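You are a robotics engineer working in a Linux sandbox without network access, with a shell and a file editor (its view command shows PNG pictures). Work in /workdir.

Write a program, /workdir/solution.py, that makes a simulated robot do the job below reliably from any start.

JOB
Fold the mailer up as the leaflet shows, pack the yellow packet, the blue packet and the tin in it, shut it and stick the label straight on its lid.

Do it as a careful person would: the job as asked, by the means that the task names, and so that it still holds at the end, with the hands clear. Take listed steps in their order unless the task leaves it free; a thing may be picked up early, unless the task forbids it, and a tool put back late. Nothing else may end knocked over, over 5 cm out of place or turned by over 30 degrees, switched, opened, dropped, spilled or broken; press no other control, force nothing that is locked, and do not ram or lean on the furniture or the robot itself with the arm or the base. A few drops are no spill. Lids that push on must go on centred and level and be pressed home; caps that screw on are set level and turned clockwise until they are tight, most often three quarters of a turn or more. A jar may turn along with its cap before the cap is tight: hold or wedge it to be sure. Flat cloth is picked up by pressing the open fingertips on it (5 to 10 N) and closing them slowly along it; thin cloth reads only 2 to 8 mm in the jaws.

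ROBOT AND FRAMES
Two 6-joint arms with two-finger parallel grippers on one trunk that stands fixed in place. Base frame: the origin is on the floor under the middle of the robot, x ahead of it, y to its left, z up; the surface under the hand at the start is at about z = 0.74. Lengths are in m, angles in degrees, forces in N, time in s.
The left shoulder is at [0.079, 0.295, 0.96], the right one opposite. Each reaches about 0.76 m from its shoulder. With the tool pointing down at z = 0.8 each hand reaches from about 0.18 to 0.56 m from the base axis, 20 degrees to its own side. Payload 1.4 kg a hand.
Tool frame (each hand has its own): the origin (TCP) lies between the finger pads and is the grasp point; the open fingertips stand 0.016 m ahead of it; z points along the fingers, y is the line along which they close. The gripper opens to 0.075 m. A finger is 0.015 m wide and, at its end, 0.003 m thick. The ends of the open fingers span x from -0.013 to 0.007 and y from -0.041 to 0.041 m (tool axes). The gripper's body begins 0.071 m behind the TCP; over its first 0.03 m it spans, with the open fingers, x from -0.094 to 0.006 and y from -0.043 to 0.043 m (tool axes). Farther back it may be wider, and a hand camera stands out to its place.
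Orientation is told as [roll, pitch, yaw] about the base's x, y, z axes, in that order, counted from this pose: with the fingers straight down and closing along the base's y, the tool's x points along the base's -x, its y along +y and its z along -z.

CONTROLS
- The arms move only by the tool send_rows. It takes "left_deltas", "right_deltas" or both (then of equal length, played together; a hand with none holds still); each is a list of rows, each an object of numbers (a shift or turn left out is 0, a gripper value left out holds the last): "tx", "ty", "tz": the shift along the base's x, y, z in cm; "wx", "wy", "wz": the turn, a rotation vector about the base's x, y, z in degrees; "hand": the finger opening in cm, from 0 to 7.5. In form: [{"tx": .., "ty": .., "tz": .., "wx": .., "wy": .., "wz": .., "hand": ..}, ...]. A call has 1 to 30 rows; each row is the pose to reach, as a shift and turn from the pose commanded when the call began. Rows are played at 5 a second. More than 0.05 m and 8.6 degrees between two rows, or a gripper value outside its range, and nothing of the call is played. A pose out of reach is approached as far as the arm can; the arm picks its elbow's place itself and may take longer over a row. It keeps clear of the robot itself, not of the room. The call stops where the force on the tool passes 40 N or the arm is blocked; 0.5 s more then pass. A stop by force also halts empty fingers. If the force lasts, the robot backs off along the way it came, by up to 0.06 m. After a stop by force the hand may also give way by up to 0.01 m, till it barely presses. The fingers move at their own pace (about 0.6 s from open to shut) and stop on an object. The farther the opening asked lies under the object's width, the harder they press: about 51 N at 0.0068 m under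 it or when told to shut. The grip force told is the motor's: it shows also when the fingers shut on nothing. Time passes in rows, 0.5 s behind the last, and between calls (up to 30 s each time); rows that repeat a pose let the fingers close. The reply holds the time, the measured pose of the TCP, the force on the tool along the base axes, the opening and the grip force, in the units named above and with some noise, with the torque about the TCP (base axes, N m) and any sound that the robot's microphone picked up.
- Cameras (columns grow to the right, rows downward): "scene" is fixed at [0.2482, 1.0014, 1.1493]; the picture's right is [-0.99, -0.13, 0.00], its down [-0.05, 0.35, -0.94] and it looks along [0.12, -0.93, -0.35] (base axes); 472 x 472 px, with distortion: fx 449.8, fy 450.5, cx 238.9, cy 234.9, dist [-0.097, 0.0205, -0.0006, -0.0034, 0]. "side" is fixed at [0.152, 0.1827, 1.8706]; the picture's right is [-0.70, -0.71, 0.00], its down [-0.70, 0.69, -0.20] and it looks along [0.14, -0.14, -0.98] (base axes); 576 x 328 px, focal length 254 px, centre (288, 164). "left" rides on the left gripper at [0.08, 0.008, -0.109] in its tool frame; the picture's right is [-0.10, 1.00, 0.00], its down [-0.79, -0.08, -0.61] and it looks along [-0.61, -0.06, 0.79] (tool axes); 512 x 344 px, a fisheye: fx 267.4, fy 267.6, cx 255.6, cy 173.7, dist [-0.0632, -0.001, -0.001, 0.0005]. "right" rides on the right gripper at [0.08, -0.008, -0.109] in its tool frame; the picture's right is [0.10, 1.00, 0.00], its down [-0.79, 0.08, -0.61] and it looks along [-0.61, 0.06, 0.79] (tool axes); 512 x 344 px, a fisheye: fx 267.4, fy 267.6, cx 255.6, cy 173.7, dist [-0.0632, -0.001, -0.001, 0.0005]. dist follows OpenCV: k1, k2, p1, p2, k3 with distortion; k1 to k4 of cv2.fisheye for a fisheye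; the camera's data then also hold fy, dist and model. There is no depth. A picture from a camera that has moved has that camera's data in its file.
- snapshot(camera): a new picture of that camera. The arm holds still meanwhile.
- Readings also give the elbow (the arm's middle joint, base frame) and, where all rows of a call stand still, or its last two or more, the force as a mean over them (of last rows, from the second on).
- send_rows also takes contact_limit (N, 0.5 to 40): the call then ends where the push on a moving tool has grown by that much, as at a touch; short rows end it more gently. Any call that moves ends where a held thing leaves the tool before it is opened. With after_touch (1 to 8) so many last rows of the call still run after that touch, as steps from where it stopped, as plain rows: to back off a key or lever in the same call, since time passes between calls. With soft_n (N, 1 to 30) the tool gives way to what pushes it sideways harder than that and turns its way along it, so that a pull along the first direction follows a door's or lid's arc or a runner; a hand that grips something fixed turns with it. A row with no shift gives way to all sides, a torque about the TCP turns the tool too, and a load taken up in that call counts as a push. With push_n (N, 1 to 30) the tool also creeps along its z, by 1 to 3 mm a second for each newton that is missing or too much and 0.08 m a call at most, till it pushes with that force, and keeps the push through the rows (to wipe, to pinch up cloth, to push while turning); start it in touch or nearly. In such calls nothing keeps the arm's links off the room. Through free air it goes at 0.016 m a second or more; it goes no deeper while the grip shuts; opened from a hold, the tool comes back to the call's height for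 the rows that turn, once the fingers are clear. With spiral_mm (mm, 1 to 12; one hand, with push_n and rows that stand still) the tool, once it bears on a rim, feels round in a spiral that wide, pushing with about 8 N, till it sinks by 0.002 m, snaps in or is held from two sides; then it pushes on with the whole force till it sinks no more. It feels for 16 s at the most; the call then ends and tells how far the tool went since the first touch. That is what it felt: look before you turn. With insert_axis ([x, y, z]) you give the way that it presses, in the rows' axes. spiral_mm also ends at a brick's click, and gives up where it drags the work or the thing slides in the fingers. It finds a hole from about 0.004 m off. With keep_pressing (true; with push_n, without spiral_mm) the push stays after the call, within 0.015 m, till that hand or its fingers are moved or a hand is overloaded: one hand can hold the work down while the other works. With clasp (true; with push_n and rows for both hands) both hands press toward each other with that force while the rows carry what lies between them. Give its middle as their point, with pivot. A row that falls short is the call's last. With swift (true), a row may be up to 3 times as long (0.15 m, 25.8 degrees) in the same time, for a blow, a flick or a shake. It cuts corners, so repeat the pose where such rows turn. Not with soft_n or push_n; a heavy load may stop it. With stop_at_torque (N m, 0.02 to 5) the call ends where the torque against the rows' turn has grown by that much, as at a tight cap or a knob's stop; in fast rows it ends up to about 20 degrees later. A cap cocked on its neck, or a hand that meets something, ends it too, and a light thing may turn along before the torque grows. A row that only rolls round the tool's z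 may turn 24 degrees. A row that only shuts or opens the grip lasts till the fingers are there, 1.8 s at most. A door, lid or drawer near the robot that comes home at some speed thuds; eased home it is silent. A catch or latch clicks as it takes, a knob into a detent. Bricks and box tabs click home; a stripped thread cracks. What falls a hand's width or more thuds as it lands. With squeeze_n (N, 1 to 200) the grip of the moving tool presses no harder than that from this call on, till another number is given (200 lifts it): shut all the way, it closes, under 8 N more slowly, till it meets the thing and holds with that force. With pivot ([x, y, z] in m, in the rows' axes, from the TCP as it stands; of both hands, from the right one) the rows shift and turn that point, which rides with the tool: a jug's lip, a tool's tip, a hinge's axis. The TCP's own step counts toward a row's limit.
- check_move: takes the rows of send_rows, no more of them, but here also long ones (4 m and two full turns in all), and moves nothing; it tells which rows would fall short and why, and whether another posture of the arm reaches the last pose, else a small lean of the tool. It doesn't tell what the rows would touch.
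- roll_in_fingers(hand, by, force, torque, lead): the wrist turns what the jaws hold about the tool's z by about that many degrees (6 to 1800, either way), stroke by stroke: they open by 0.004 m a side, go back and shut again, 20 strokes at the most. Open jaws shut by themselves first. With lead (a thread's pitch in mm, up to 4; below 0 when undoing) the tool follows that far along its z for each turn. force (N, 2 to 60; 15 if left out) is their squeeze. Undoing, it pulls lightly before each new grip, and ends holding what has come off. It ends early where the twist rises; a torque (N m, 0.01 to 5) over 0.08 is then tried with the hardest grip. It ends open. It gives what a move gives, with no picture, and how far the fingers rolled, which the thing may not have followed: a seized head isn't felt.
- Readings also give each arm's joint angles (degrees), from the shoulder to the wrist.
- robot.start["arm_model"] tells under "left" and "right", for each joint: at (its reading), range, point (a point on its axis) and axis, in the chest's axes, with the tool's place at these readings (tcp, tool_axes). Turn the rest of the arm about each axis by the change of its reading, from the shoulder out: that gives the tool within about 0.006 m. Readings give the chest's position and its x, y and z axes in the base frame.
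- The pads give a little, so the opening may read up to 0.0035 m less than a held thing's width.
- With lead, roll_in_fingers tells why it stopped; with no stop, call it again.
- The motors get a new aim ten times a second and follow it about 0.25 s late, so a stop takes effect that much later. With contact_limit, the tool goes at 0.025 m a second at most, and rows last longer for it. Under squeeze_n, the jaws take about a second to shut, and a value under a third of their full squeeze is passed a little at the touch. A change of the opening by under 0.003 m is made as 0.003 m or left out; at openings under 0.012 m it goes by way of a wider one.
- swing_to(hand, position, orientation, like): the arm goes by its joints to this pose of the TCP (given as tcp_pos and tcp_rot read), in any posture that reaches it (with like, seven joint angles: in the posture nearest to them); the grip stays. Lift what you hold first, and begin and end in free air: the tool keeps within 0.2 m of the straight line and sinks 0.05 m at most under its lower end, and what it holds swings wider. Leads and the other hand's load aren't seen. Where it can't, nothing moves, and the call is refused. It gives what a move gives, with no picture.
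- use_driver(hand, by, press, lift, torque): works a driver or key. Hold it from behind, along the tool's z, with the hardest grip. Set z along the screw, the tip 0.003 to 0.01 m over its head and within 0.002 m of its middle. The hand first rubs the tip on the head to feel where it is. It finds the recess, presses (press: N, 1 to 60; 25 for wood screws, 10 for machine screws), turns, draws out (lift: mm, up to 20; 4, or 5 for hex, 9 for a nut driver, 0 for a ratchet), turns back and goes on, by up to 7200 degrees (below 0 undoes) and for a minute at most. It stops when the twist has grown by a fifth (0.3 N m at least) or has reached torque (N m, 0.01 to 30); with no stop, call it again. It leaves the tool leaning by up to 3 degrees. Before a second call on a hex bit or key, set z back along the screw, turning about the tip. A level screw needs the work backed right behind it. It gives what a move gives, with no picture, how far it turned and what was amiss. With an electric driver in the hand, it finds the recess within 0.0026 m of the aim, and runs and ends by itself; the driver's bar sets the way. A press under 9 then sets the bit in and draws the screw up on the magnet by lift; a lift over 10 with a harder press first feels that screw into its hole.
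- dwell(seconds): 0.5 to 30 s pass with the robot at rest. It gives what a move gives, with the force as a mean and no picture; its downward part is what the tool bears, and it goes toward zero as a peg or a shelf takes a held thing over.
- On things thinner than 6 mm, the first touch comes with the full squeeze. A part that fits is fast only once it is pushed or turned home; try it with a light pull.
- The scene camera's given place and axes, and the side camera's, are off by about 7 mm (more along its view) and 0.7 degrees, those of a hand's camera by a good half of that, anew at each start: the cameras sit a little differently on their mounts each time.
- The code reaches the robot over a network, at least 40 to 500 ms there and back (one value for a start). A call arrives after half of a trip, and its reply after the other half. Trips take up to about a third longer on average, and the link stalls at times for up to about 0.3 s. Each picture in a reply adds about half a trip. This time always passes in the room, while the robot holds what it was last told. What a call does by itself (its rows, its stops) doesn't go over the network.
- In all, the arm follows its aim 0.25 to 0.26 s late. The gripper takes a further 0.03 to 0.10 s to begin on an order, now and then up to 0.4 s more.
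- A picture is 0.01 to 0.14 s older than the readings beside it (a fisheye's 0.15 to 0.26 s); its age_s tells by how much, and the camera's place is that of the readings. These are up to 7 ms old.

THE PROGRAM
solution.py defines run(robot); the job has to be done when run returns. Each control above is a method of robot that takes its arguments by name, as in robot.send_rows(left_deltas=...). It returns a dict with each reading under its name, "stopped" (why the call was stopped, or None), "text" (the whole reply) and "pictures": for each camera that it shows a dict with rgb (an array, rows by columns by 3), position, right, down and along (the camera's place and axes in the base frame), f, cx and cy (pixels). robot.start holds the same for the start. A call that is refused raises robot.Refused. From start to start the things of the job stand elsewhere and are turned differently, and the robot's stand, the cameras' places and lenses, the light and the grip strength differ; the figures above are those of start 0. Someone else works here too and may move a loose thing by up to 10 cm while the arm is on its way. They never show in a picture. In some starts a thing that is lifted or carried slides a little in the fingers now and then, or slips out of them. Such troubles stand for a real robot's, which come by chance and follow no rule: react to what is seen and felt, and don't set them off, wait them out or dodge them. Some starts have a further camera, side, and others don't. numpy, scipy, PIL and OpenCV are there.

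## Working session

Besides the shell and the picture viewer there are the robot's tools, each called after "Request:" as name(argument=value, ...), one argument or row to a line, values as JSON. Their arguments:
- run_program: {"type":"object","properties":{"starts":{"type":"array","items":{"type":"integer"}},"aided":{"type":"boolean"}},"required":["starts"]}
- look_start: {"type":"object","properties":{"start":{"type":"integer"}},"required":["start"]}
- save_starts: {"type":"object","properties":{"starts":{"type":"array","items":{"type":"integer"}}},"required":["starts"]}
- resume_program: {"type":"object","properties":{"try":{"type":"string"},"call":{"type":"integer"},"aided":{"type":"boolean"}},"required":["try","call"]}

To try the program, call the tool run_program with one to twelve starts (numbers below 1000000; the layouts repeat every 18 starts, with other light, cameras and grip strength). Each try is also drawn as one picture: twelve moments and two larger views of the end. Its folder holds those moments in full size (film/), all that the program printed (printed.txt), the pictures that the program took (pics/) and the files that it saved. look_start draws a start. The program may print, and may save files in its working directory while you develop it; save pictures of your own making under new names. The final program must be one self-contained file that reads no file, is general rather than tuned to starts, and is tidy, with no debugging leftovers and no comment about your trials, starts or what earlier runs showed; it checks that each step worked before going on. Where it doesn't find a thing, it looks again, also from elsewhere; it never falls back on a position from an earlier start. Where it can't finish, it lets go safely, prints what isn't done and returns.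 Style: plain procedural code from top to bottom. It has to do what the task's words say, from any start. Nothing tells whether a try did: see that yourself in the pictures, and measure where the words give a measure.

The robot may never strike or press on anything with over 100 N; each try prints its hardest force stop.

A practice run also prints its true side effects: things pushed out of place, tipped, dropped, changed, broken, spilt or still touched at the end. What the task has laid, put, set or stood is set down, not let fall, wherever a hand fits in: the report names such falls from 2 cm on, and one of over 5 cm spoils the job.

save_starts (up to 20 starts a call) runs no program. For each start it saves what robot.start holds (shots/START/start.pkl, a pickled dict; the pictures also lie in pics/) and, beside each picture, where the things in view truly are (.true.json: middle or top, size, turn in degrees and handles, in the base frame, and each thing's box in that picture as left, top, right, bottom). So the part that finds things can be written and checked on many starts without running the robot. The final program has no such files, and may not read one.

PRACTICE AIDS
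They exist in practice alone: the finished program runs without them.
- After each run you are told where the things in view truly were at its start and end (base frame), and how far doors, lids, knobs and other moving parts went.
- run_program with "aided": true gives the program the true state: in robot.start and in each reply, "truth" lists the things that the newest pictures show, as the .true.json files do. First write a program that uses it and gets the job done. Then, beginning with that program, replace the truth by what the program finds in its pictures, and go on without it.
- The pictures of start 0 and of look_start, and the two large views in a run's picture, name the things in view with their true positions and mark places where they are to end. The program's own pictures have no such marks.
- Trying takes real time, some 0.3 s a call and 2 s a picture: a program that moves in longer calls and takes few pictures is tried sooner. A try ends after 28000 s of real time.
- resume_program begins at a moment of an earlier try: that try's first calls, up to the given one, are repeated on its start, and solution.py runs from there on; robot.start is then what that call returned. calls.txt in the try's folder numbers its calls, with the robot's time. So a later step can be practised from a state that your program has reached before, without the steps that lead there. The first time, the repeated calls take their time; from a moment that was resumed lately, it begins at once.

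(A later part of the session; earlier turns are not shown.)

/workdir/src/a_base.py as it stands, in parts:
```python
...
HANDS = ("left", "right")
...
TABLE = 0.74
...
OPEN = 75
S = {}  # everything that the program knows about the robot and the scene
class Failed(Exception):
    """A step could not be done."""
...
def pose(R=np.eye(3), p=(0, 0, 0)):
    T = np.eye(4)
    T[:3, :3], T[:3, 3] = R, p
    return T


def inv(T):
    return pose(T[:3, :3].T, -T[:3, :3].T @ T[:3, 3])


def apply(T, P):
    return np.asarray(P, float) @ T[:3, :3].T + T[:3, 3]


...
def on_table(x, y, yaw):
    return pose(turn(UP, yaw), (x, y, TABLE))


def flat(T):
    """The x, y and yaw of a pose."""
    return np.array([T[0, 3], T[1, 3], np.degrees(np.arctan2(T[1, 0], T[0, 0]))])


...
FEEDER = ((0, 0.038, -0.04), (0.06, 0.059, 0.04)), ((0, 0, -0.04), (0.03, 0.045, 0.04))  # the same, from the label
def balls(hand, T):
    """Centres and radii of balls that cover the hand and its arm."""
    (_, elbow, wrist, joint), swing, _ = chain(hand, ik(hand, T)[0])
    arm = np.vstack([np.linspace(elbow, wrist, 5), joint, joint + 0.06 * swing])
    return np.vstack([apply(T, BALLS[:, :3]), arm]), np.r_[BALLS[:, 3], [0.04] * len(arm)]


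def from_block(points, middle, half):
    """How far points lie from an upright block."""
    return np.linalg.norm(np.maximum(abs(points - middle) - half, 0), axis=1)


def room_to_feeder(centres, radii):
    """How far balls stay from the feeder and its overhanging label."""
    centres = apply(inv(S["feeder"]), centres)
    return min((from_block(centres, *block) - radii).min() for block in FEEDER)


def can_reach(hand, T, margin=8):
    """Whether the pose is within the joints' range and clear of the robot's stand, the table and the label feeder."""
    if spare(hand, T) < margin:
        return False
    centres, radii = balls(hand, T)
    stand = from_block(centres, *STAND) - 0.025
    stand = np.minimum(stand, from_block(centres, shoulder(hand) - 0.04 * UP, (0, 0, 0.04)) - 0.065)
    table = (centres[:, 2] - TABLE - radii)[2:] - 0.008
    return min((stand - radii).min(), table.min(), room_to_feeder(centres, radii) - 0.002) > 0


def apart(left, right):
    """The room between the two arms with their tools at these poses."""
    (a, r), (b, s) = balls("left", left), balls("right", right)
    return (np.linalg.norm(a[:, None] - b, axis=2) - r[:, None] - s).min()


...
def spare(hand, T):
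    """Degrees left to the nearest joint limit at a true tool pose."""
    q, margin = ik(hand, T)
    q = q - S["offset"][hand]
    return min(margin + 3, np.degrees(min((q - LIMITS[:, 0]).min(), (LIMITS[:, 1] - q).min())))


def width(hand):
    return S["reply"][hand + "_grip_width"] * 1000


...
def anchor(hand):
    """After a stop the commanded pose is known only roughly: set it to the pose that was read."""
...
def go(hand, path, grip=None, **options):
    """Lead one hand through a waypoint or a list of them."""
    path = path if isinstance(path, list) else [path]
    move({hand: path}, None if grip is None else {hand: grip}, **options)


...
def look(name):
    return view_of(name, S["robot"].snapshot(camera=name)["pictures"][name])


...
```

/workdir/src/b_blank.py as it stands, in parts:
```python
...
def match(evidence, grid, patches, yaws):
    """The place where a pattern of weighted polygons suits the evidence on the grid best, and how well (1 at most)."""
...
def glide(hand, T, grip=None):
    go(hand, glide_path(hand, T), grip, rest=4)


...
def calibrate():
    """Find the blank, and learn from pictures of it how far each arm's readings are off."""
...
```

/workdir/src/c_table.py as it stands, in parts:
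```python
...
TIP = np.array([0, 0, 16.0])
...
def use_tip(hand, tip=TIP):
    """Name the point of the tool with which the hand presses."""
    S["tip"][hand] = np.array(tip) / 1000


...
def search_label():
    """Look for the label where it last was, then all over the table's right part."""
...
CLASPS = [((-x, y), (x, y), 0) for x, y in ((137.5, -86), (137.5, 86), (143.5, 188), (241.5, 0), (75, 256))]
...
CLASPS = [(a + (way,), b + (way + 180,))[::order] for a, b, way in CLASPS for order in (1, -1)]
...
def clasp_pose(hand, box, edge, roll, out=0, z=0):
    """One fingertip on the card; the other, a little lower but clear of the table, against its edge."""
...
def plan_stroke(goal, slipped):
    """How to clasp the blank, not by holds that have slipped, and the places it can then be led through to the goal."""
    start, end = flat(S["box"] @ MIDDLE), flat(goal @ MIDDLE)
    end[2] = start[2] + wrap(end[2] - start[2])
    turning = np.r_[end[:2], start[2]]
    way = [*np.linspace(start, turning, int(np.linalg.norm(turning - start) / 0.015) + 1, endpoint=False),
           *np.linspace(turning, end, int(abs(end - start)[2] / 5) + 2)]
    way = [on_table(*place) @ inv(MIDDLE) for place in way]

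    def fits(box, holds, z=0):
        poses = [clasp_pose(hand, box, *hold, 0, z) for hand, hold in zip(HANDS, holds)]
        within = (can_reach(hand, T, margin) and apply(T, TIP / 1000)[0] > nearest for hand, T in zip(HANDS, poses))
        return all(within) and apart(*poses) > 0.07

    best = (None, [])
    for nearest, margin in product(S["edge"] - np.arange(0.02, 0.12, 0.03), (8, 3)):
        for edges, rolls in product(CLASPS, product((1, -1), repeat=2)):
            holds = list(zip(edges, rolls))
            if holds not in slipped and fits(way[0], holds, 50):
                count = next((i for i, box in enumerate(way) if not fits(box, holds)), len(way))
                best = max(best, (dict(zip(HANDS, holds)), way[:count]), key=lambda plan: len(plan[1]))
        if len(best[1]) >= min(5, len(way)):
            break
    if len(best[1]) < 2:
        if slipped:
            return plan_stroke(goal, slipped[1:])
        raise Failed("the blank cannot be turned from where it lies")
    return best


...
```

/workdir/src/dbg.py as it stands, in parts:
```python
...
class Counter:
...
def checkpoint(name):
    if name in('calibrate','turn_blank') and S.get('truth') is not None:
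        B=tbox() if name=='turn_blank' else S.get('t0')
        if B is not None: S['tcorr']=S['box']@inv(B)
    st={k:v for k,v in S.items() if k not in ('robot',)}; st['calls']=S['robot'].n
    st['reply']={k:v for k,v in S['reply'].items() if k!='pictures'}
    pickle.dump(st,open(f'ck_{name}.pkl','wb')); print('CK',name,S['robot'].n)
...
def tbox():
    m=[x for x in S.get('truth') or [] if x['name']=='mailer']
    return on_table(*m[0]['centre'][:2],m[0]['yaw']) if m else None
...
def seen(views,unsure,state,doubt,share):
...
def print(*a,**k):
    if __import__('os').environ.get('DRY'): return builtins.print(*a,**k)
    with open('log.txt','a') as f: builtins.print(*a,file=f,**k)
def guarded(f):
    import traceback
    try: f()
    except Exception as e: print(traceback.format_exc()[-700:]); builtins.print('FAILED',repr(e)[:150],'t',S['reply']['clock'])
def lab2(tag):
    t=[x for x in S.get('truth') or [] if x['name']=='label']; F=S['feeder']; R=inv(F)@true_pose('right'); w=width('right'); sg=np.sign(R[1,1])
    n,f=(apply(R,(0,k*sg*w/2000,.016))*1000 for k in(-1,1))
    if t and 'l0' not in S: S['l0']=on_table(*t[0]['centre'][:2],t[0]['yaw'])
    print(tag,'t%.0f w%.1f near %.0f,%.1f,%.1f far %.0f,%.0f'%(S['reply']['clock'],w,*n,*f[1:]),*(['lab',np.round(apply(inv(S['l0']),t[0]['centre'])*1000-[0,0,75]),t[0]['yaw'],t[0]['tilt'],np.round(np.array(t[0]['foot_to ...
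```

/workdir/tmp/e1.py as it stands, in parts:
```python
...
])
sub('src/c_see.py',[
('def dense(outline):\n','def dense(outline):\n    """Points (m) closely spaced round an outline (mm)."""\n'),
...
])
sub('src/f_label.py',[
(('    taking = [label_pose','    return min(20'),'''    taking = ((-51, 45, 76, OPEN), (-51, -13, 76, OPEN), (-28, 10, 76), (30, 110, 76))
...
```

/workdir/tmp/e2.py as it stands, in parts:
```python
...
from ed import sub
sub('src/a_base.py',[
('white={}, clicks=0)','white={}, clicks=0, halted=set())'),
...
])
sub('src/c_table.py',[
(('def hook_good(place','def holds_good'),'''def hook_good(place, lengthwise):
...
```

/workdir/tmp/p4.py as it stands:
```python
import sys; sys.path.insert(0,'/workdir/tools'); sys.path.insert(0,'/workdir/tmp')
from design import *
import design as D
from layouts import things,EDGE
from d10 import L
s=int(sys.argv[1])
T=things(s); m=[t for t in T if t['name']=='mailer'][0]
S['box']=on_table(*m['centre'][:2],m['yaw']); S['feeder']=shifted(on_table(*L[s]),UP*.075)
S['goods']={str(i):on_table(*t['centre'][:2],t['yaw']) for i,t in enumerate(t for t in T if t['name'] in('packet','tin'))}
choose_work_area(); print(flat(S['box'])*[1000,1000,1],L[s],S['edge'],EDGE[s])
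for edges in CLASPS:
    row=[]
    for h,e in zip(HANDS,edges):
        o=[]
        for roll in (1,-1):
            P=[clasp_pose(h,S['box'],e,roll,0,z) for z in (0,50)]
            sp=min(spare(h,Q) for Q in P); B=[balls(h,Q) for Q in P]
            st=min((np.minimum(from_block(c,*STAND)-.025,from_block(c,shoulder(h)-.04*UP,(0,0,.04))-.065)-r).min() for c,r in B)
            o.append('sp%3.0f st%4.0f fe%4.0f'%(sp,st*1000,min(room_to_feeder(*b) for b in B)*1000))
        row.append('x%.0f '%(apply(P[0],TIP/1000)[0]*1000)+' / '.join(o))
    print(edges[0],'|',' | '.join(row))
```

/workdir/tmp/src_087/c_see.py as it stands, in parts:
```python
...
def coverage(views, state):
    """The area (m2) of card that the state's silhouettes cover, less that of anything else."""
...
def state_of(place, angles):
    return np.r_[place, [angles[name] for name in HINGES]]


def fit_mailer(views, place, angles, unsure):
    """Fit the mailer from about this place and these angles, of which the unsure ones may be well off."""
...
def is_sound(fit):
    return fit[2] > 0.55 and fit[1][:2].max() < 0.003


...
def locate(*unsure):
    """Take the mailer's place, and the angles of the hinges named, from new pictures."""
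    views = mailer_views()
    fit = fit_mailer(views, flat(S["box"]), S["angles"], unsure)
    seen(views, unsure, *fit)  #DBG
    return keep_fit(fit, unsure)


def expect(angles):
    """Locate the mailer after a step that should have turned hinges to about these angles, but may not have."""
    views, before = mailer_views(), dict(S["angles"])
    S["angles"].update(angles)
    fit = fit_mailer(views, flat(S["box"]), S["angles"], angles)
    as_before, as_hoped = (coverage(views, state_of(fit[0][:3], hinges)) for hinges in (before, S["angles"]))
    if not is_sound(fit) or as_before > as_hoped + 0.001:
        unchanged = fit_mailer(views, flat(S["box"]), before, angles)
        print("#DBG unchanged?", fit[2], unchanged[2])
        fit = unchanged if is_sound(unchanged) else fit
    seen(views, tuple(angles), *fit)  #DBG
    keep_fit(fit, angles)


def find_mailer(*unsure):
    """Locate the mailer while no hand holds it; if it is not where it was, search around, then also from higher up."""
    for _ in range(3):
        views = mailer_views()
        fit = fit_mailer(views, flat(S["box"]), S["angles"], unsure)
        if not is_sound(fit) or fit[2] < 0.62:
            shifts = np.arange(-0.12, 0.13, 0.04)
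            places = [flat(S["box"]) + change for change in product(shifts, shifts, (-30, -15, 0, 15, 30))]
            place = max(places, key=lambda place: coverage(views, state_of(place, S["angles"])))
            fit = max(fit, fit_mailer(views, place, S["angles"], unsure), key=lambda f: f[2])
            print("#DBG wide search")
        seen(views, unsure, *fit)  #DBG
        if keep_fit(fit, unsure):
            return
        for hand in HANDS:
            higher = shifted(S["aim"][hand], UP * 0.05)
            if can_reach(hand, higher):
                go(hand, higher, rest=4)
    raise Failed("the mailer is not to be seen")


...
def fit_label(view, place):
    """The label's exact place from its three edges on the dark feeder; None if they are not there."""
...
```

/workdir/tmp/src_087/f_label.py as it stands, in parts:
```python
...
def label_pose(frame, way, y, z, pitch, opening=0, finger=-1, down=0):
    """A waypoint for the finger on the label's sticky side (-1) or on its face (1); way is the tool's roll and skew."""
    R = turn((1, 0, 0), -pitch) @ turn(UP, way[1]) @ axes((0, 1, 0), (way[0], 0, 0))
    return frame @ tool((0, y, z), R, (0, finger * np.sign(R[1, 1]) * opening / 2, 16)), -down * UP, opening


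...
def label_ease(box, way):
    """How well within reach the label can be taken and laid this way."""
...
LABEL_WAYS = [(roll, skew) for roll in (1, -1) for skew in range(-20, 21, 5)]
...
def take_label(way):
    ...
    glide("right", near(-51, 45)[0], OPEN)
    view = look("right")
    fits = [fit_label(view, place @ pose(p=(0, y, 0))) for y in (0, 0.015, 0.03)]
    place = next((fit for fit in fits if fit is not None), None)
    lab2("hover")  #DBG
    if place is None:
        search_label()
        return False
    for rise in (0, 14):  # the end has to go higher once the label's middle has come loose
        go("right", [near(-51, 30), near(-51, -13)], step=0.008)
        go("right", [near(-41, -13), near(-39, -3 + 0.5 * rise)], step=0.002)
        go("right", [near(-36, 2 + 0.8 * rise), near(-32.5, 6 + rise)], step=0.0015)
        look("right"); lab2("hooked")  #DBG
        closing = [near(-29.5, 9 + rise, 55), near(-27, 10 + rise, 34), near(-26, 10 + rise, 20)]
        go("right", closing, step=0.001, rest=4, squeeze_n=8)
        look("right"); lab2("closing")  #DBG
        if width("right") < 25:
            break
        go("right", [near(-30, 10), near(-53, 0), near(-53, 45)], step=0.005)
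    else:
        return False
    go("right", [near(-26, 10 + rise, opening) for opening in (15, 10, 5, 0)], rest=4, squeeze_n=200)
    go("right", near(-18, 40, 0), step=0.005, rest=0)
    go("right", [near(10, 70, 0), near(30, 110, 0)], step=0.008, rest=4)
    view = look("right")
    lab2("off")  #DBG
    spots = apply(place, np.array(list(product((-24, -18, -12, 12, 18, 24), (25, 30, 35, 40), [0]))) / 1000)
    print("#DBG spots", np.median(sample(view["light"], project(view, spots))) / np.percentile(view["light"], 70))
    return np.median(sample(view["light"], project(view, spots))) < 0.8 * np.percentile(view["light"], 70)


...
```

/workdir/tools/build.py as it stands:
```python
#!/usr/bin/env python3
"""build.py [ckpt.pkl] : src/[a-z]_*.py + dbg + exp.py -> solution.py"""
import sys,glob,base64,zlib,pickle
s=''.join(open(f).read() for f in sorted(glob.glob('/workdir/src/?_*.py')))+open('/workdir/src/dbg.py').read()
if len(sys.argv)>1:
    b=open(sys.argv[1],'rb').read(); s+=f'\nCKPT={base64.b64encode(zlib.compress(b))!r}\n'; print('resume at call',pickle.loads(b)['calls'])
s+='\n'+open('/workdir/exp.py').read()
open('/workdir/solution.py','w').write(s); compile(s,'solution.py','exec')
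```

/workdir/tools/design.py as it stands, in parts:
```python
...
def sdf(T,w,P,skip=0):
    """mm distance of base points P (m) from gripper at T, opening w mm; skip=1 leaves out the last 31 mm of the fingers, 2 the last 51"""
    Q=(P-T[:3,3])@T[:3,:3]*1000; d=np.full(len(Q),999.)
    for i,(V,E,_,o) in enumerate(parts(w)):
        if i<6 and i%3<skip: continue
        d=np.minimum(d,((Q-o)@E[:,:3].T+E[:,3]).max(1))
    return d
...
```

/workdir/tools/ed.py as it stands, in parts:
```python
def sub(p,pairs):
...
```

```bash
cd /workdir; cat >> tmp/p4.py <<'E'
print()
lab=apply(S['feeder'],np.array(list(product(np.arange(-30,31,5),np.arange(-45,-10,5),[0])))/1000)
fe=apply(S['feeder'],np.array(list(product(np.arange(-60,61,6),np.arange(-21,98,6),range(-75,1,15))))/1000)
for edges in CLASPS:
    for roll in (1,-1):
        P=[clasp_pose('right',S['box'],edges[1],roll,8,z) for z in (0,15,30,50)]
        if min(spare('right',Q) for Q in P)>-5 and max(min(spare('left',clasp_pose('left',S['box'],edges[0],r,0,z)) for z in (0,50)) for r in (1,-1))>0:
            c,r=balls('right',P[0]); c=apply(inv(S['feeder']),c)
            print(edges[1],roll,'label %.0f feeder %.0f'%(min(sdf(Q,16,lab).min() for Q in P),min(sdf(Q,16,fe).min() for Q in P)),[np.round((from_block(c,*b)-r)[:7]*1000) for b in FEEDER])
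E
python3 tmp/p4.py 2 | sed -n '/^$/,$p'; python3 tmp/p4.py 9 | sed -n '/^$/,$p'; python3 tmp/p4.py 6 | sed -n '/^$/,$p'
```

```text
(-137.5, 86, 0) 1 label 27 feeder -4 [array([121., 111.,  77., 122., 108.,  49., -10.]), array([151., 141., 107., 151., 133.,  76.,  14.])]
(-143.5, 188, 0) 1 label 34 feeder 14 [array([21., 18., -2., 43., 65., 34., 14.]), array([51., 48., 26., 72., 83., 35., 14.])]
(-143.5, 188, 0) -1 label 13 feeder -13 [array([ 23.,  -4., -33., -42.,  37.,  58.,  90.]), array([ 53.,  26., -11., -42.,  37.,  78., 115.])]
(-75, 256, 0) 1 label -7 feeder -8 [array([ -1., -14., -28., -11.,  49.,  40.,  25.]), array([-12., -15., -24.,  16.,  55.,  40.,  35.])]
(-75, 256, 0) -1 label -9 feeder -10 [array([ -1., -14., -30., -33.,  44.,  43.,  49.]), array([-12., -22., -30., -28.,  44.,  47.,  69.])]
(-42, 297.5, 270) 1 label -9 feeder -8 [array([ 34.,  15.,  -7., -24.,  51.,  86., 120.]), array([ 10.,  -9., -25., -24.,  50.,  67.,  98.])]
(42, 297.5, 270) 1 label 16 feeder 30 [array([118.,  98.,  73.,  29.,  93., 160., 199.]), array([ 94.,  74.,  49.,   6.,  76., 138., 176.])]
(-22, 297.5, 270) 1 label -9 feeder -8 [array([ 54.,  35.,  11., -23.,  57., 103., 138.]), array([ 30.,  11., -11., -24.,  50.,  82., 116.])]
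(22, 297.5, 270) 1 label 2 feeder 17 [array([ 98.,  78.,  54.,  10.,  79., 142., 180.]), array([ 74.,  54.,  30., -11.,  65., 120., 157.])]

(-137.5, 86, 0) 1 label 22 feeder -0 [array([145., 129.,  85., 126., 100.,  47.,  -8.]), array([175., 159., 115., 156., 125.,  76.,  22.])]
(-143.5, 188, 0) 1 label 24 feeder 7 [array([45., 39., 13., 58., 70., 29.,  3.]), array([75., 69., 42., 87., 89., 34.,  3.])]
(75, 256, 180) -1 label 103 feeder 121 [array([156., 148., 132., 140., 166., 171., 162.]), array([135., 130., 114., 131., 153., 149., 139.])]
(-75, 256, 0) 1 label 12 feeder -8 [array([  4.,  -9., -24.,  13.,  54.,  39.,  24.]), array([13., 12., -3., 42., 66., 39., 24.])]
(-42, 297.5, 270) 1 label -10 feeder -9 [array([ 41.,  21.,  -3., -26.,  50.,  89., 124.]), array([ 17.,  -3., -23., -26.,  49.,  70., 102.])]
(-42, 297.5, 270) -1 label 21 feeder 40 [array([39., 43., 33., 78., 95., 49., 35.]), array([15., 19.,  9., 54., 77., 43., 35.])]
(42, 297.5, 270) 1 label 18 feeder 28 [array([125., 104.,  76.,  31.,  92., 162., 201.]), array([101.,  80.,  52.,   8.,  75., 140., 178.])]
(42, 297.5, 270) -1 label 42 feeder 40 [array([123., 126., 114., 159., 164., 106.,  55.]), array([ 99., 102.,  90., 136., 143.,  86.,  41.])]
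(-22, 297.5, 270) 1 label -9 feeder -8 [array([ 61.,  41.,  15., -23.,  56., 106., 142.]), array([ 37.,  17.,  -7., -26.,  49.,  85., 120.])]
(-22, 297.5, 270) -1 label 41 feeder 41 [array([ 59.,  63.,  52.,  97., 110.,  59.,  34.]), array([35., 39., 28., 74., 91., 47., 34.])]
(22, 297.5, 270) 1 label 3 feeder 19 [array([105.,  84.,  57.,  12.,  79., 144., 183.]), array([ 81.,  60.,  33., -10.,  64., 122., 160.])]
(22, 297.5, 270) -1 label 42 feeder 41 [array([103., 106.,  94., 140., 147.,  90.,  44.]), array([ 79.,  82.,  71., 116., 126.,  71.,  34.])]

(137.5, -86, 180) 1 label 59 feeder 43 [array([147., 128., 102.,  67., 118., 182., 218.]), array([140., 122.,  95.,  70., 114., 168., 200.])]
(137.5, 86, 180) 1 label 53 feeder 35 [array([77., 64., 36., 48., 77., 77., 94.]), array([107.,  94.,  66.,  76.,  97.,  89.,  93.])]
(143.5, 188, 180) 1 label 57 feeder 34 [array([90., 76., 45., 57., 74., 59., 47.]), array([129., 112.,  76.,  95.,  97.,  88.,  73.])]
(241.5, 0, 180) 1 label -10 feeder -10 [array([ 33.,  14.,  -5., -20.,  54.,  86., 119.]), array([  9., -10., -24., -20.,  52.,  67.,  96.])]
(75, 256, 180) 1 label 122 feeder 88 [array([178., 161., 126., 141., 140., 138., 124.]), array([224., 207., 168., 188., 173., 168., 154.])]
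```

```bash
cd /workdir; python3 - <<'E'
import sys; sys.path.insert(0,'tools')
from ed import sub
sub('src/a_base.py',[
('def can_reach(hand, T, margin=8):','def can_reach(hand, T, margin=8, room=0.0):'),
('''    table = (centres[:, 2] - TABLE - radii)[2:] - 0.008
    return min((stand - radii).min(), table.min(), room_to_feeder(centres, radii) - 0.002) > 0
''','''    over_table = (centres[:, 2] - TABLE - radii)[2:].min() > 0.008
    return over_table and min((stand - radii).min(), room_to_feeder(centres, radii) - 0.002) > room
''')])
sub('src/c_table.py',[
('''        within = (can_reach(hand, T, margin) and apply(T, TIP / 1000)[0] > nearest for hand, T in zip(HANDS, poses))
        return all(within) and apart(*poses) > 0.07
''','''        on_top = all(apply(T, TIP / 1000)[0] > nearest for T in poses)
        return on_top and all(can_reach(h, T, margin, room) for h, T in zip(HANDS, poses)) and apart(*poses) > 0.07
'''),
('''    for nearest, margin in product(S["edge"] - np.arange(0.02, 0.12, 0.03), (8, 3)):''',
'''    for room, nearest, margin in product((0, -0.005, -0.01), S["edge"] - np.arange(0.02, 0.12, 0.03), (8, 3)):'''),
])
E
(for g in "0 1 2 3 4 5 6 7 8" "9 10 11 12 13 14 15 16 17"; do python3 tmp/p3.py 3 30 $g | awk '{f=gsub("FAILED","F"); mr=99; ms=99; mx=0; for(i=2;i<=NF;i++){ if (match($i,/r-?[0-9]+/)) {r=substr($i,RSTART+1,RLENGTH-1)+0; if(r<mr)mr=r; match($i,/s-?[0-9]+/); s=substr($i,RSTART+1,RLENGTH-1)+0; if(s<ms)ms=s; n=substr($i,1,1)+0; if(n>mx)mx=n}} print $1,"fail",f,"room",mr,"spare",ms,"strokes",mx}' & done | sort -n; wait)
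```

```text
0 fail 0 room 47 spare 22 strokes 1
1 fail 0 room 86 spare 5 strokes 2
2 fail 0 room 20 spare 5 strokes 5
3 fail 0 room 50 spare 7 strokes 2
4 fail 0 room 57 spare 7 strokes 2
5 fail 0 room 52 spare 4 strokes 1
6 fail 0 room 34 spare 9 strokes 2
7 fail 0 room 72 spare 7 strokes 2
8 fail 0 room 67 spare 8 strokes 2
9 fail 0 room 10 spare 4 strokes 3
10 fail 0 room 55 spare 6 strokes 2
11 fail 0 room 31 spare 7 strokes 3
12 fail 0 room 82 spare 10 strokes 2
13 fail 0 room 56 spare -4 strokes 1
14 fail 0 room 49 spare 7 strokes 2
15 fail 0 room 62 spare 5 strokes 3
16 fail 0 room 58 spare 0 strokes 2
17 fail 0 room 39 spare 10 strokes 2
```

```bash
cd /workdir; cat > exp.py <<'E'
def flatten(place, way, N=6):
    for y in (30, 0):
        P=lambda z,d=0: label_pose(place, way, y, z, 76, 0, -1, d)
        go("right", P(10), step=0.02, rest=0)
        go("right", [P(0), P(0,N), P(0,N), P(0), P(10)], step=0.004, rest=0)
    go("right", label_pose(place, way, -20, 45, 76, 0), rest=0)
def hover(way):
    use_tip("right"); place=S['feeder']
    go("right", label_pose(place, way, -51, 45, 76, OPEN))
    view = look("right"); lab2('hover')
    fits = [fit_label(view, place @ pose(p=(0, y, 0))) for y in (0, 0.015, 0.03)]
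    return next((fit for fit in fits if fit is not None), None)
def trial(way,N,dy):
    place=hover(way)
    if place is None or apply(inv(S['feeder']),place[:3,3])[1]>.02: raise Failed('slid')
    if N: flatten(place,way,N)
    print('TRIAL',N,dy)
    def near(y, z, opening=OPEN): return label_pose(place, way, y+dy, z, 76, opening)
    go("right", [near(-51, 30), near(-51, -13)], step=0.008)
    go("right", [near(-41, -13), near(-39, -3)], step=0.002)
    go("right", [near(-36, 2.5), near(-32.5, 7), near(-29.5,10.5), near(-27.5,12)], step=0.0015)
    look("right"); lab2("hooked")
    go("right", [near(-29, 12, 69), near(-28.5, 12, 34), near(-27.5, 12, 20)], step=0.001, rest=4, squeeze_n=8)
    look("right"); lab2("closing")
    go("right", [near(-30, 11, 30), near(-33, 8,50), near(-38,3), near(-43, -5)], step=0.002,squeeze_n=200,rest=0)
    go("right", [near(-53, -5), near(-53, 45)], step=0.008,rest=0)
def trials():
    S['box']=on_table(.43,max(S['feeder'][1,3]+.21,-.06),-82)
    way = max(LABEL_WAYS, key=lambda way: label_ease(S["box"], way))
    glide("right", label_pose(S['feeder'], way, -51, 45, 76, OPEN)[0], OPEN)
    for N,dy in ((0,0),(6,0),(6,3),(6,-3),(6,5),(12,3),(12,7)): trial(way,N,dy)
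    hover(way)
_run,_start_up=run,start_up
def start_up(robot):
    _start_up(robot); S['truth']=robot.start.get('truth'); S['t0']=tbox()
def body(robot):
    start_up(robot)
    calibrate(); search_label(); checkpoint('lab')
    trials()
def run(robot):
    guarded(lambda:body(Counter(robot)))
E
python3 tools/build.py
```

```text
(no output)
```

Request:
run_program(
  starts=[208,250,253,257],
  aided=true,
)

```text
start 208: the program ran to its end; ended at 377 s after 154 calls; force stops 0; side effects: none; picture: runs/090_start208/film.png
truly, at the start (base frame, m): mailer middle [0.318, 0.043, 0.741], turned -89.0 degrees; packet middle [0.545, 0.334, 0.748], turned -162.0 degrees; mailer inside top [0.322, 0.043, 0.743], turned -89.0 degrees; packet middle [0.43, 0.455, 0.748], turned -149.0 degrees; tin middle [0.568, 0.236, 0.748], turned 177.0 degrees; label middle [0.268, -0.288, 0.815], turned -102.0 degrees; mailer front wall middle [0.228, 0.041, 0.741], turned to -0.0 degrees (shut 90.0, open 0.0); mailer right front ear middle [0.23, -0.07, 0.741], turned to -0.0 degrees (shut 90.0, open 0.0); mailer left inner wall middle [0.315, 0.249, 0.741], turned to 0.0 degrees (shut 90.0, open 0.0); mailer right outer wall middle [0.32, -0.085, 0.741], turned to -0.0 degrees (shut 90.0, open 0.0); mailer left wall top middle [0.315, 0.21, 0.741], turned to 0.0 degrees (shut 90.0, open 0.0); mailer right wall top middle [0.32, -0.125, 0.741], turned to 0.0 degrees (shut 90.0, open 0.0); mailer left outer wall middle [0.316, 0.17, 0.741], turned to -0.0 degrees (shut 90.0, open 0.0); mailer right back ear middle [0.409, -0.067, 0.741], turned to 0.0 degrees (shut 90.0, open 0.0); mailer back wall middle [0.408, 0.044, 0.741], turned to -0.0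 degrees (shut 90.0, open 0.0); mailer right inner wall middle [0.321, -0.164, 0.741], turned to 0.0 degrees (shut 90.0, open 0.0)
truly, at the end (base frame, m): mailer middle [0.318, 0.043, 0.741], turned -89.0 degrees; packet middle [0.545, 0.334, 0.748], turned -162.0 degrees; mailer inside top [0.322, 0.043, 0.743], turned -89.0 degrees; packet middle [0.43, 0.455, 0.748], turned -149.0 degrees; tin middle [0.568, 0.236, 0.748], turned 177.0 degrees; label middle [0.272, -0.29, 0.815], turned -101.0 degrees; label feeder middle [0.305, -0.296, 0.777], turned -102.0 degrees; mailer right inner wall middle [0.321, -0.164, 0.741], turned to 0.0 degrees (shut 90.0, open 0.0); mailer right wall top middle [0.32, -0.125, 0.741], turned to 0.0 degrees (shut 90.0, open 0.0); mailer right outer wall middle [0.32, -0.085, 0.741], turned to -0.0 degrees (shut 90.0, open 0.0); mailer right front ear middle [0.23, -0.07, 0.741], turned to -0.0 degrees (shut 90.0, open 0.0); mailer left inner wall middle [0.315, 0.249, 0.741], turned to 0.0 degrees (shut 90.0, open 0.0); mailer right back ear middle [0.409, -0.067, 0.741], turned to 0.0 degrees (shut 90.0, open 0.0); mailer left wall top middle [0.315, 0.21, 0.741], turned to 0.0 degrees (shut 90.0, open 0.0); mailer left outer wall middle [0.316, 0.17, 0.741], turned to -0.0 degrees (shut 90.0, open 0.0); mailer front wall middle [0.228, 0.041, 0.741], turned to -0.0 degrees (shut 90.0, open 0.0)
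truly, parts that move: mailer front wall turns from 90 (shut) to 0 (open) degrees: -0 at the start, -0 to -0 on the way, -0 at the end; mailer right front ear turns from 90 (shut) to 0 (open) degrees: -0 at the start, -0 to -0 on the way, -0 at the end; mailer left inner wall turns from 90 (shut) to 0 (open) degrees: 0 at the start, 0 to 0 on the way, 0 at the end; mailer right outer wall turns from 90 (shut) to 0 (open) degrees: -0 at the start, -0 to -0 on the way, -0 at the end; mailer left wall top turns from 90 (shut) to 0 (open) degrees: 0 at the start, 0 to 0 on the way, 0 at the end; mailer right wall top turns from 90 (shut) to 0 (open) degrees: 0 at the start, 0 to 0 on the way, 0 at the end; mailer left outer wall turns from 90 (shut) to 0 (open) degrees: -0 at the start, -0 to -0 on the way, -0 at the end; mailer right back ear turns from 90 (shut) to 0 (open) degrees: 0 at the start, 0 to 0 on the way, 0 at the end

start 250: the program ran to its end; ended at 408 s after 154 calls; force stops 0; side effects: none; picture: runs/090_start250/film.png
truly, at the start (base frame, m): mailer middle [0.341, 0.116, 0.741], turned -55.0 degrees; packet middle [0.309, 0.427, 0.748], turned 106.0 degrees; mailer inside top [0.345, 0.118, 0.743], turned -55.0 degrees; packet middle [0.395, 0.484, 0.748], turned -99.0 degrees; tin middle [0.527, 0.416, 0.748], turned 35.0 degrees; label middle [0.425, -0.234, 0.815], turned -127.0 degrees; mailer right front ear middle [0.331, -0.027, 0.741], turned to -0.0 degrees (shut 90.0, open 0.0); mailer front wall middle [0.267, 0.065, 0.741], turned to -0.0 degrees (shut 90.0, open 0.0); mailer right outer wall middle [0.414, 0.011, 0.741], turned to -0.0 degrees (shut 90.0, open 0.0); mailer right wall top middle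 [0.436, -0.022, 0.741], turned to 0.0 degrees (shut 90.0, open 0.0); mailer left front ear middle [0.205, 0.157, 0.741], turned to -0.0 degrees (shut 90.0, open 0.0); mailer right inner wall middle [0.459, -0.054, 0.741], turned to 0.0 degrees (shut 90.0, open 0.0); mailer right back ear middle [0.478, 0.075, 0.741], turned to 0.0 degrees (shut 90.0, open 0.0); mailer back wall middle [0.416, 0.167, 0.741], turned to -0.0 degrees (shut 90.0, open 0.0); mailer left outer wall middle [0.269, 0.221, 0.741], turned to -0.0 degrees (shut 90.0, open 0.0); mailer left wall top middle [0.246, 0.254, 0.741], turned to 0.0 degrees (shut 90.0, open 0.0)
truly, at the end (base frame, m): mailer middle [0.341, 0.116, 0.741], turned -55.0 degrees; packet middle [0.309, 0.427, 0.748], turned 106.0 degrees; mailer inside top [0.345, 0.118, 0.743], turned -55.0 degrees; packet middle [0.395, 0.484, 0.748], turned -99.0 degrees; tin middle [0.527, 0.416, 0.748], turned 35.0 degrees; label middle [0.435, -0.243, 0.815], turned -128.0 degrees; label feeder middle [0.456, -0.257, 0.777], turned -127.0 degrees; mailer right inner wall middle [0.459, -0.054, 0.741], turned to 0.0 degrees (shut 90.0, open 0.0); mailer right wall top middle [0.436, -0.022, 0.741], turned to 0.0 degrees (shut 90.0, open 0.0); mailer right front ear middle [0.331, -0.027, 0.741], turned to -0.0 degrees (shut 90.0, open 0.0); mailer right outer wall middle [0.414, 0.011, 0.741], turned to -0.0 degrees (shut 90.0, open 0.0); mailer left inner wall middle [0.224, 0.286, 0.741], turned to 0.0 degrees (shut 90.0, open 0.0); mailer left wall top middle [0.246, 0.254, 0.741], turned to 0.0 degrees (shut 90.0, open 0.0); mailer left back ear middle [0.351, 0.258, 0.741], turned to 0.0 degrees (shut 90.0, open 0.0); mailer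 left lid wing middle [0.428, 0.305, 0.741], turned to 0.0 degrees (shut 90.0, open 0.0); mailer left outer wall middle [0.269, 0.221, 0.741], turned to -0.0 degrees (shut 90.0, open 0.0)
truly, parts that move: mailer right front ear turns from 90 (shut) to 0 (open) degrees: -0 at the start, -0 to -0 on the way, -0 at the end; mailer front wall turns from 90 (shut) to 0 (open) degrees: -0 at the start, -0 to -0 on the way, -0 at the end; mailer right outer wall turns from 90 (shut) to 0 (open) degrees: -0 at the start, -0 to -0 on the way, -0 at the end; mailer right wall top turns from 90 (shut) to 0 (open) degrees: 0 at the start, 0 to 0 on the way, 0 at the end; mailer left front ear turns from 90 (shut) to 0 (open) degrees: -0 at the start, -0 to -0 on the way, -0 at the end; mailer right inner wall turns from 90 (shut) to 0 (open) degrees: 0 at the start, 0 to 0 on the way, 0 at the end; mailer right back ear turns from 90 (shut) to 0 (open) degrees: 0 at the start, 0 to 0 on the way, 0 at the end; mailer back wall turns from 90 (shut) to 0 (open) degrees: -0 at the start, -0 to -0 on the way, -0 at the end

start 253: the program ran to its end; ended at 386 s after 154 calls; force stops 0; side effects: none; picture: runs/090_start253/film.png
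truly, at the start (base frame, m): mailer middle [0.428, -0.019, 0.741], turned 129.0 degrees; packet middle [0.575, 0.229, 0.748], turned 47.0 degrees; mailer inside top [0.425, -0.021, 0.743], turned 129.0 degrees; packet middle [0.498, 0.407, 0.748], turned -64.0 degrees; tin middle [0.38, 0.412, 0.748], turned 82.0 degrees; label middle [0.472, -0.419, 0.815], turned -124.0 degrees; mailer back wall middle [0.358, -0.076, 0.741], turned to -0.0 degrees (shut 90.0, open 0.0); mailer lid middle [0.289, -0.132, 0.741], turned to -0.0 degrees (shut 90.0, open 0.0); mailer right inner wall middle [0.297, 0.141, 0.741], turned to 0.0 degrees (shut 90.0, open 0.0); mailer right back ear middle [0.288, 0.011, 0.741], turned to 0.0 degrees (shut 90.0, open 0.0); mailer right lid wing middle [0.222, -0.05, 0.741], turned to 0.0 degrees (shut 90.0, open 0.0); mailer right wall top middle [0.321, 0.111, 0.741], turned to 0.0 degrees (shut 90.0, open 0.0); mailer left back ear middle [0.429, -0.161, 0.741], turned to 0.0 degrees (shut 90.0, open 0.0); mailer left lid wing middle [0.357, -0.214, 0.741], turned to 0.0 degrees (shut 90.0, open 0.0); mailer right front ear middle [0.426, 0.124, 0.741], turned to -0.0 degrees (shut 90.0, open 0.0); mailer right outer wall middle [0.347, 0.08, 0.741], turned to -0.0 degrees (shut 90.0, open 0.0)
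truly, at the end (base frame, m): mailer middle [0.428, -0.019, 0.741], turned 129.0 degrees; packet middle [0.575, 0.229, 0.748], turned 47.0 degrees; mailer inside top [0.425, -0.021, 0.743], turned 129.0 degrees; packet middle [0.498, 0.407, 0.748], turned -64.0 degrees; tin middle [0.38, 0.412, 0.748], turned 82.0 degrees; label middle [0.472, -0.42, 0.815], turned -124.0 degrees; label feeder middle [0.503, -0.44, 0.777], turned -124.0 degrees; mailer left lid wing middle [0.357, -0.214, 0.741], turned to 0.0 degrees (shut 90.0, open 0.0); mailer left back ear middle [0.429, -0.161, 0.741], turned to 0.0 degrees (shut 90.0, open 0.0); mailer left inner wall middle [0.559, -0.178, 0.741], turned to 0.0 degrees (shut 90.0, open 0.0); mailer left wall top middle [0.534, -0.148, 0.741], turned to 0.0 degrees (shut 90.0, open 0.0); mailer left outer wall middle [0.509, -0.117, 0.741], turned to -0.0 degrees (shut 90.0, open 0.0); mailer tuck flap middle [0.223, -0.186, 0.741], turned to -0.0 degrees (shut 90.0, open 0.0); mailer lid middle [0.289, -0.132, 0.741], turned to -0.0 degrees (shut 90.0, open 0.0); mailer right inner wall middle [0.297, 0.141, 0.741], turned to 0.0 degrees (shut 90.0, open 0.0); mailer back wall middle [0.358, -0.076, 0.741], turned to -0.0 degrees (shut 90.0, open 0.0)
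truly, parts that move: mailer back wall turns from 90 (shut) to 0 (open) degrees: -0 at the start, -0 to -0 on the way, -0 at the end; mailer lid turns from 90 (shut) to 0 (open) degrees: -0 at the start, -0 to -0 on the way, -0 at the end; mailer right inner wall turns from 90 (shut) to 0 (open) degrees: 0 at the start, 0 to 0 on the way, 0 at the end; mailer right back ear turns from 90 (shut) to 0 (open) degrees: 0 at the start, 0 to 0 on the way, 0 at the end; mailer right lid wing turns from 90 (shut) to 0 (open) degrees: 0 at the start, 0 to 0 on the way, 0 at the end; mailer right wall top turns from 90 (shut) to 0 (open) degrees: 0 at the start, 0 to 0 on the way, 0 at the end; mailer left back ear turns from 90 (shut) to 0 (open) degrees: 0 at the start, 0 to 0 on the way, 0 at the end; mailer left lid wing turns from 90 (shut) to 0 (open) degrees: 0 at the start, 0 to 0 on the way, 0 at the end

start 257: the program ran to its end; ended at 413 s after 157 calls; force stops 0; side effects: none; picture: runs/090_start257/film.png
truly, at the start (base frame, m): mailer middle [0.397, -0.002, 0.741], turned 6.0 degrees; packet middle [0.563, 0.312, 0.748], turned 127.0 degrees; mailer inside top [0.397, 0.002, 0.743], turned 6.0 degrees; packet middle [0.331, 0.41, 0.748], turned 55.0 degrees; tin middle [0.487, 0.504, 0.748], turned 121.0 degrees; label middle [0.266, -0.317, 0.815], turned -97.0 degrees; label feeder middle [0.304, -0.322, 0.777], turned -97.0 degrees; mailer tuck flap middle [0.369, 0.261, 0.741], turned to -0.0 degrees (shut 90.0, open 0.0); mailer lid middle [0.378, 0.176, 0.741], turned to -0.0 degrees (shut 90.0, open 0.0); mailer right lid wing middle [0.484, 0.187, 0.741], turned to 0.0 degrees (shut 90.0, open 0.0); mailer left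 lid wing middle [0.272, 0.164, 0.741], turned to 0.0 degrees (shut 90.0, open 0.0); mailer back wall middle [0.388, 0.088, 0.741], turned to -0.0 degrees (shut 90.0, open 0.0); mailer right back ear middle [0.499, 0.098, 0.741], turned to 0.0 degrees (shut 90.0, open 0.0); mailer left back ear middle [0.277, 0.074, 0.741], turned to 0.0 degrees (shut 90.0, open 0.0); mailer left front ear middle [0.296, -0.103, 0.741], turned to -0.0 degrees (shut 90.0, open 0.0); mailer front wall middle [0.407, -0.092, 0.741], turned to 0.0 degrees (shut 90.0, open 0.0)
truly, at the end (base frame, m): mailer middle [0.397, -0.002, 0.741], turned 6.0 degrees; packet middle [0.563, 0.312, 0.748], turned 127.0 degrees; mailer inside top [0.397, 0.002, 0.743], turned 6.0 degrees; packet middle [0.331, 0.41, 0.748], turned 55.0 degrees; tin middle [0.487, 0.504, 0.748], turned 121.0 degrees; label middle [0.284, -0.322, 0.815], turned -100.0 degrees; label feeder middle [0.304, -0.322, 0.777], turned -97.0 degrees; mailer left front ear middle [0.296, -0.103, 0.741], turned to -0.0 degrees (shut 90.0, open 0.0); mailer tuck flap middle [0.369, 0.261, 0.741], turned to -0.0 degrees (shut 90.0, open 0.0); mailer front wall middle [0.407, -0.092, 0.741], turned to 0.0 degrees (shut 90.0, open 0.0); mailer left wall top middle [0.231, -0.02, 0.741], turned to -0.0 degrees (shut 90.0, open 0.0); mailer left inner wall middle [0.192, -0.024, 0.741], turned to -0.0 degrees (shut 90.0, open 0.0); mailer left outer wall middle [0.27, -0.016, 0.741], turned to -0.0 degrees (shut 90.0, open 0.0); mailer lid middle [0.378, 0.176, 0.741], turned to -0.0 degrees (shut 90.0, open 0.0); mailer left lid wing middle [0.272, 0.164, 0.741], turned to 0.0 degrees (shut 90.0, open 0.0); mailer right lid wing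 middle [0.484, 0.187, 0.741], turned to 0.0 degrees (shut 90.0, open 0.0)
truly, parts that move: mailer tuck flap turns from 90 (shut) to 0 (open) degrees: -0 at the start, -0 to -0 on the way, -0 at the end; mailer lid turns from 90 (shut) to 0 (open) degrees: -0 at the start, -0 to -0 on the way, -0 at the end; mailer right lid wing turns from 90 (shut) to 0 (open) degrees: 0 at the start, 0 to 0 on the way, 0 at the end; mailer left lid wing turns from 90 (shut) to 0 (open) degrees: 0 at the start, 0 to 0 on the way, 0 at the end; mailer back wall turns from 90 (shut) to 0 (open) degrees: -0 at the start, -0 to -0 on the way, -0 at the end; mailer right back ear turns from 90 (shut) to 0 (open) degrees: 0 at the start, 0 to 0 on the way, 0 at the end; mailer left back ear turns from 90 (shut) to 0 (open) degrees: 0 at the start, 0 to 0 on the way, 0 at the end; mailer left front ear turns from 90 (shut) to 0 (open) degrees: -0 at the start, -0 to -0 on the way, -0 at the end
```

```bash
cd /workdir; cat > tmp/l1.py <<'E'
import sys,glob,re
for f in sorted(glob.glob(f'runs/{sys.argv[1]}_start*/log.txt')):
    print('==',f.split('/')[1],end='')
    for l in open(f):
        if l.startswith('TRIAL'): print('\n',l.strip()[6:],end=' ')
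        m=re.match(r'(hover|hooked|closing|off) t\d+ w([\d.]+) near [-\d]+,([-\d.]+),([-\d.]+) far \S+(?: lab \[\s*(\S+)\s+(\S+)\s+(\S+)\] (\S+) (\d+) \[\s*(\S+)\s+(\S+)\])?',l)
        if m:
            g=m.groups()
            print('| slid',g[5] if g[0]=='hover' else '',end=' ') if g[0]=='hover' else print(f'| {g[0][:4]} w{float(g[1]):.0f} {float(g[2]):.0f},{float(g[3]):.0f} y{g[5]} t{g[8]} top{g[10]}',end=' ')
        if l.startswith(('#DBG stop','#DBG anch','#DBG over')): print('\n',l.strip()[:100])
    print()
E
python3 tmp/l1.py 090
```

```text
== 090_start208| slid 0. 
 0 0 | hook w75 -28,10 y6. t0 top25. | clos w19 -24,11 y6. t28 top37. | slid 0. 
 6 0 | hook w75 -27,9 y6. t0 top25. | clos w21 -24,11 y6. t27 top36. | slid 1. 
 6 3 | hook w75 -22,10 y9. t0 top28. | clos w19 -21,11 y8. t30 top39. | slid 1. 
 6 -3 | hook w75 -28,10 y6. t0 top24. | clos w19 -27,11 y7. t0 top25. | slid 1. 
 6 5 | hook w75 -25,10 y8. t0 top26. | clos w21 -19,11 y10. t0 top29. | slid 1. 
 12 3 | hook w75 -26,10 y7. t0 top26. | clos w21 -20,12 y17. t17 top28. | slid 4. 
 12 7 | hook w75 -16,11 y4. t0 top1. | clos w20 -13,12 y4. t0 top1. | slid 4. 
== 090_start250| slid -0. 
 0 0 | hook w75 -27,10 y6. t0 top26. | clos w21 -28,9 y11. t15 top25. | slid -1. 
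 6 0 | hook w75 -27,10 y5. t17 top32. | clos w19 -27,10 y17. t0 top0. | slid 17. 
 6 3 | hook w75 -8,9 y25. t0 top27. | clos w21 -6,9 y25. t0 top28. | slid 17. 
 6 -3 | hook w75 -14,9 y22. t0 top22. | clos w19 -14,9 y23. t0 top24. | slid 17. 
 6 5 | hook w75 -8,8 y24. t0 top27. | clos w19 -5,9 y26. t0 top28. | slid 17. 
 12 3 | hook w75 -10,9 y23. t0 top25. | clos w21 -6,9 y33. t15 top26. | slid 13. 
 12 7 | hook w75 -9,10 y22. t0 top28. | clos w19 -8,10 y23. t0 top29. | slid 13. 
== 090_start253| slid 0. 
 0 0 | hook w75 -27,12 y6. t0 top26. | clos w21 -27,12 y6. t0 top26. | slid 0. 
 6 0 | hook w75 -27,12 y6. t0 top26. | clos w21 -28,10 y6. t0 top26. | slid 0. 
 6 3 | hook w75 -24,11 y8. t0 top28. | clos w21 -24,11 y9. t0 top28. | slid 0. 
 6 -3 | hook w75 -30,12 y5. t0 top24. | clos w21 -31,11 y5. t0 top24. | slid 0. 
 6 5 | hook w75 -22,11 y9. t0 top28. | clos w21 -22,10 y9. t0 top28. | slid 0. 
 12 3 | hook w75 -24,11 y9. t0 top27. | clos w21 -25,10 y8. t0 top27. | slid 1. 
 12 7 | hook w75 -21,12 y10. t0 top28. | clos w20 -21,11 y10. t0 top29. | slid 1. 
== 090_start257| slid 0. 
 0 0 | hook w75 -29,11 y6. t0 top26. | clos w21 -29,12 y11. t17 top27. | slid -0. 
 6 0 | hook w75 -28,13 y7. t0 top26. | clos w19 -28,14 y7. t0 top26. | slid -0. 
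 6 3 | hook w75 -25,11 y8. t0 top28. | clos w22 -26,12 y8. t0 top27. | slid -0. 
 6 -3 | hook w75 -31,12 y6. t0 top24. | clos w19 -31,12 y6. t0 top25. | slid -0. 
 6 5 | hook w75 -24,11 y9. t0 top28. | clos w21 -24,12 y9. t0 top28. | slid -0. 
 12 3 | hook w75 -25,11 y8. t0 top28. | clos w20 -26,12 y8. t0 top27. | slid -0. 
 12 7 | hook w75 -23,11 y9. t67 top29. | clos w29 -22,12 y8. t75 top30. | slid 18. 
```

```bash
cd /workdir
python3 - <<'E'
import sys; sys.path.insert(0,'tools')
from ed import sub
sub('src/f_label.py',[
('''    def near(y, z, opening=OPEN):
        return label_pose(place, way, y, z, 76, opening)
''','''    def near(y, z, opening=OPEN, down=0):
        return label_pose(place, way, y, z, 76, opening, -1, down)
'''),
(('    for rise in (0, 14):','    go("right", [near(10, 70, 0)'),'''    for y in (30, 0):  # pressed down, its far part stays put while the end is raised
        go("right", near(y, 10, 0), step=0.02, rest=0)
        go("right", [near(y, 0, 0, down) for down in (0, 6, 6, 0)] + [near(y, 10, 0)], step=0.004, rest=0)
    go("right", near(-51, 30), step=0.02, rest=0)
    go("right", near(-51, -13), step=0.008)
    go("right", [near(-41, -13), near(-39, -3)], step=0.002)
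    go("right", [near(-36, 2.5), near(-32.5, 7), near(-29.5, 10)], step=0.0015)
    look("right"); lab2("hooked")  #DBG
    go("right", [near(-31, 10, 69), near(-30.5, 10, 34), near(-29.5, 10, 20)], step=0.001, rest=4, squeeze_n=8)
    look("right"); lab2("closing")  #DBG
    if width("right") > 25:  # it has doubled up between the fingers
        go("right", [near(-38, 10, 50), near(-45, 0), near(-53, 0)], step=0.002, squeeze_n=200)
        go("right", near(-53, 45), step=0.008)
        return False
    go("right", [near(-28, 11, opening) for opening in (15, 10, 5, 0)], rest=4, squeeze_n=200)
    go("right", near(-18, 40, 0), step=0.005, rest=0)
'''),
])
sub('src/c_see.py',[
('''def expect(angles):''','''def search_mailer(views, angles, unsure):
    """The fit that starts from the likeliest of the places all around the last known one."""
    shifts = np.arange(-0.12, 0.13, 0.04)
    places = [flat(S["box"]) + change for change in product(shifts, shifts, (-30, -15, 0, 15, 30))]
    print("#DBG wide search")
    return fit_mailer(views, max(places, key=lambda place: coverage(views, state_of(place, angles))), angles, unsure)


def expect(angles):'''),
('''        fit = unchanged if is_sound(unchanged) else fit
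''','''        fit = unchanged if is_sound(unchanged) else fit
    if fit[2] < 0.5:
        fit = max(fit, *(search_mailer(views, hinges, angles) for hinges in (before, S["angles"])), key=lambda f: f[2])
'''),
(('            shifts = np.arange(-0.12, 0.13, 0.04)\n            places','        seen(views, unsure, *fit)  #DBG\n        if keep_fit'),
'''            fit = max(fit, search_mailer(views, S["angles"], unsure), key=lambda f: f[2])
'''),
])
E
sed -n '/^def search_mailer/,/^# ---/p' src/c_see.py; cat runs/08[04]_start*/log.txt | grep "^LOC" | awk '{print $5}' | sort -n | head -12 | tr '\n' ' '; cp tmp/exp_full.py exp.py; python3 tools/final.py && python3 tools/build.py; rm -rf tmp/src_091; cp -r src tmp/src_091
```

```text
def search_mailer(views, angles, unsure):
    """The fit that starts from the likeliest of the places all around the last known one."""
    shifts = np.arange(-0.12, 0.13, 0.04)
    places = [flat(S["box"]) + change for change in product(shifts, shifts, (-30, -15, 0, 15, 30))]
    print("#DBG wide search")
    return fit_mailer(views, max(places, key=lambda place: coverage(views, state_of(place, angles))), angles, unsure)


def expect(angles):
    """Locate the mailer after a step that should have turned hinges to about these angles, but may not have."""
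    views, before = mailer_views(), dict(S["angles"])
    S["angles"].update(angles)
    fit = fit_mailer(views, flat(S["box"]), S["angles"], angles)
    as_before, as_hoped = (coverage(views, state_of(fit[0][:3], hinges)) for hinges in (before, S["angles"]))
    if not is_sound(fit) or as_before > as_hoped + 0.001:
        unchanged = fit_mailer(views, flat(S["box"]), before, angles)
        print("#DBG unchanged?", fit[2], unchanged[2])
        fit = unchanged if is_sound(unchanged) else fit
    if fit[2] < 0.5:
        fit = max(fit, *(search_mailer(views, hinges, angles) for hinges in (before, S["angles"])), key=lambda f: f[2])
    seen(views, tuple(angles), *fit)  #DBG
    keep_fit(fit, angles)


def find_mailer(*unsure):
    """Locate the mailer while no hand holds it; if it is not where it was, search around, then also from higher up."""
    for _ in range(3):
        views = mailer_views()
        fit = fit_mailer(views, flat(S["box"]), S["angles"], unsure)
        if not is_sound(fit) or fit[2] < 0.62:
            fit = max(fit, search_mailer(views, S["angles"], unsure), key=lambda f: f[2])
        seen(views, unsure, *fit)  #DBG
        if keep_fit(fit, unsure):
            return
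        for hand in HANDS:
            higher = shifted(S["aim"][hand], UP * 0.05)
            if can_reach(hand, higher):
                go(hand, higher, rest=4)
    raise Failed("the mailer is not to be seen")


# ---------------------------------------------------------------- seeing the goods and the label
0.12 0.47 0.51 0.53 0.55 0.57 0.59 0.60 0.61 0.62 0.62 0.62 undefined set()
unused set()
2182 lines; >120: 0 max 120
no docstring: ['start_up']
```

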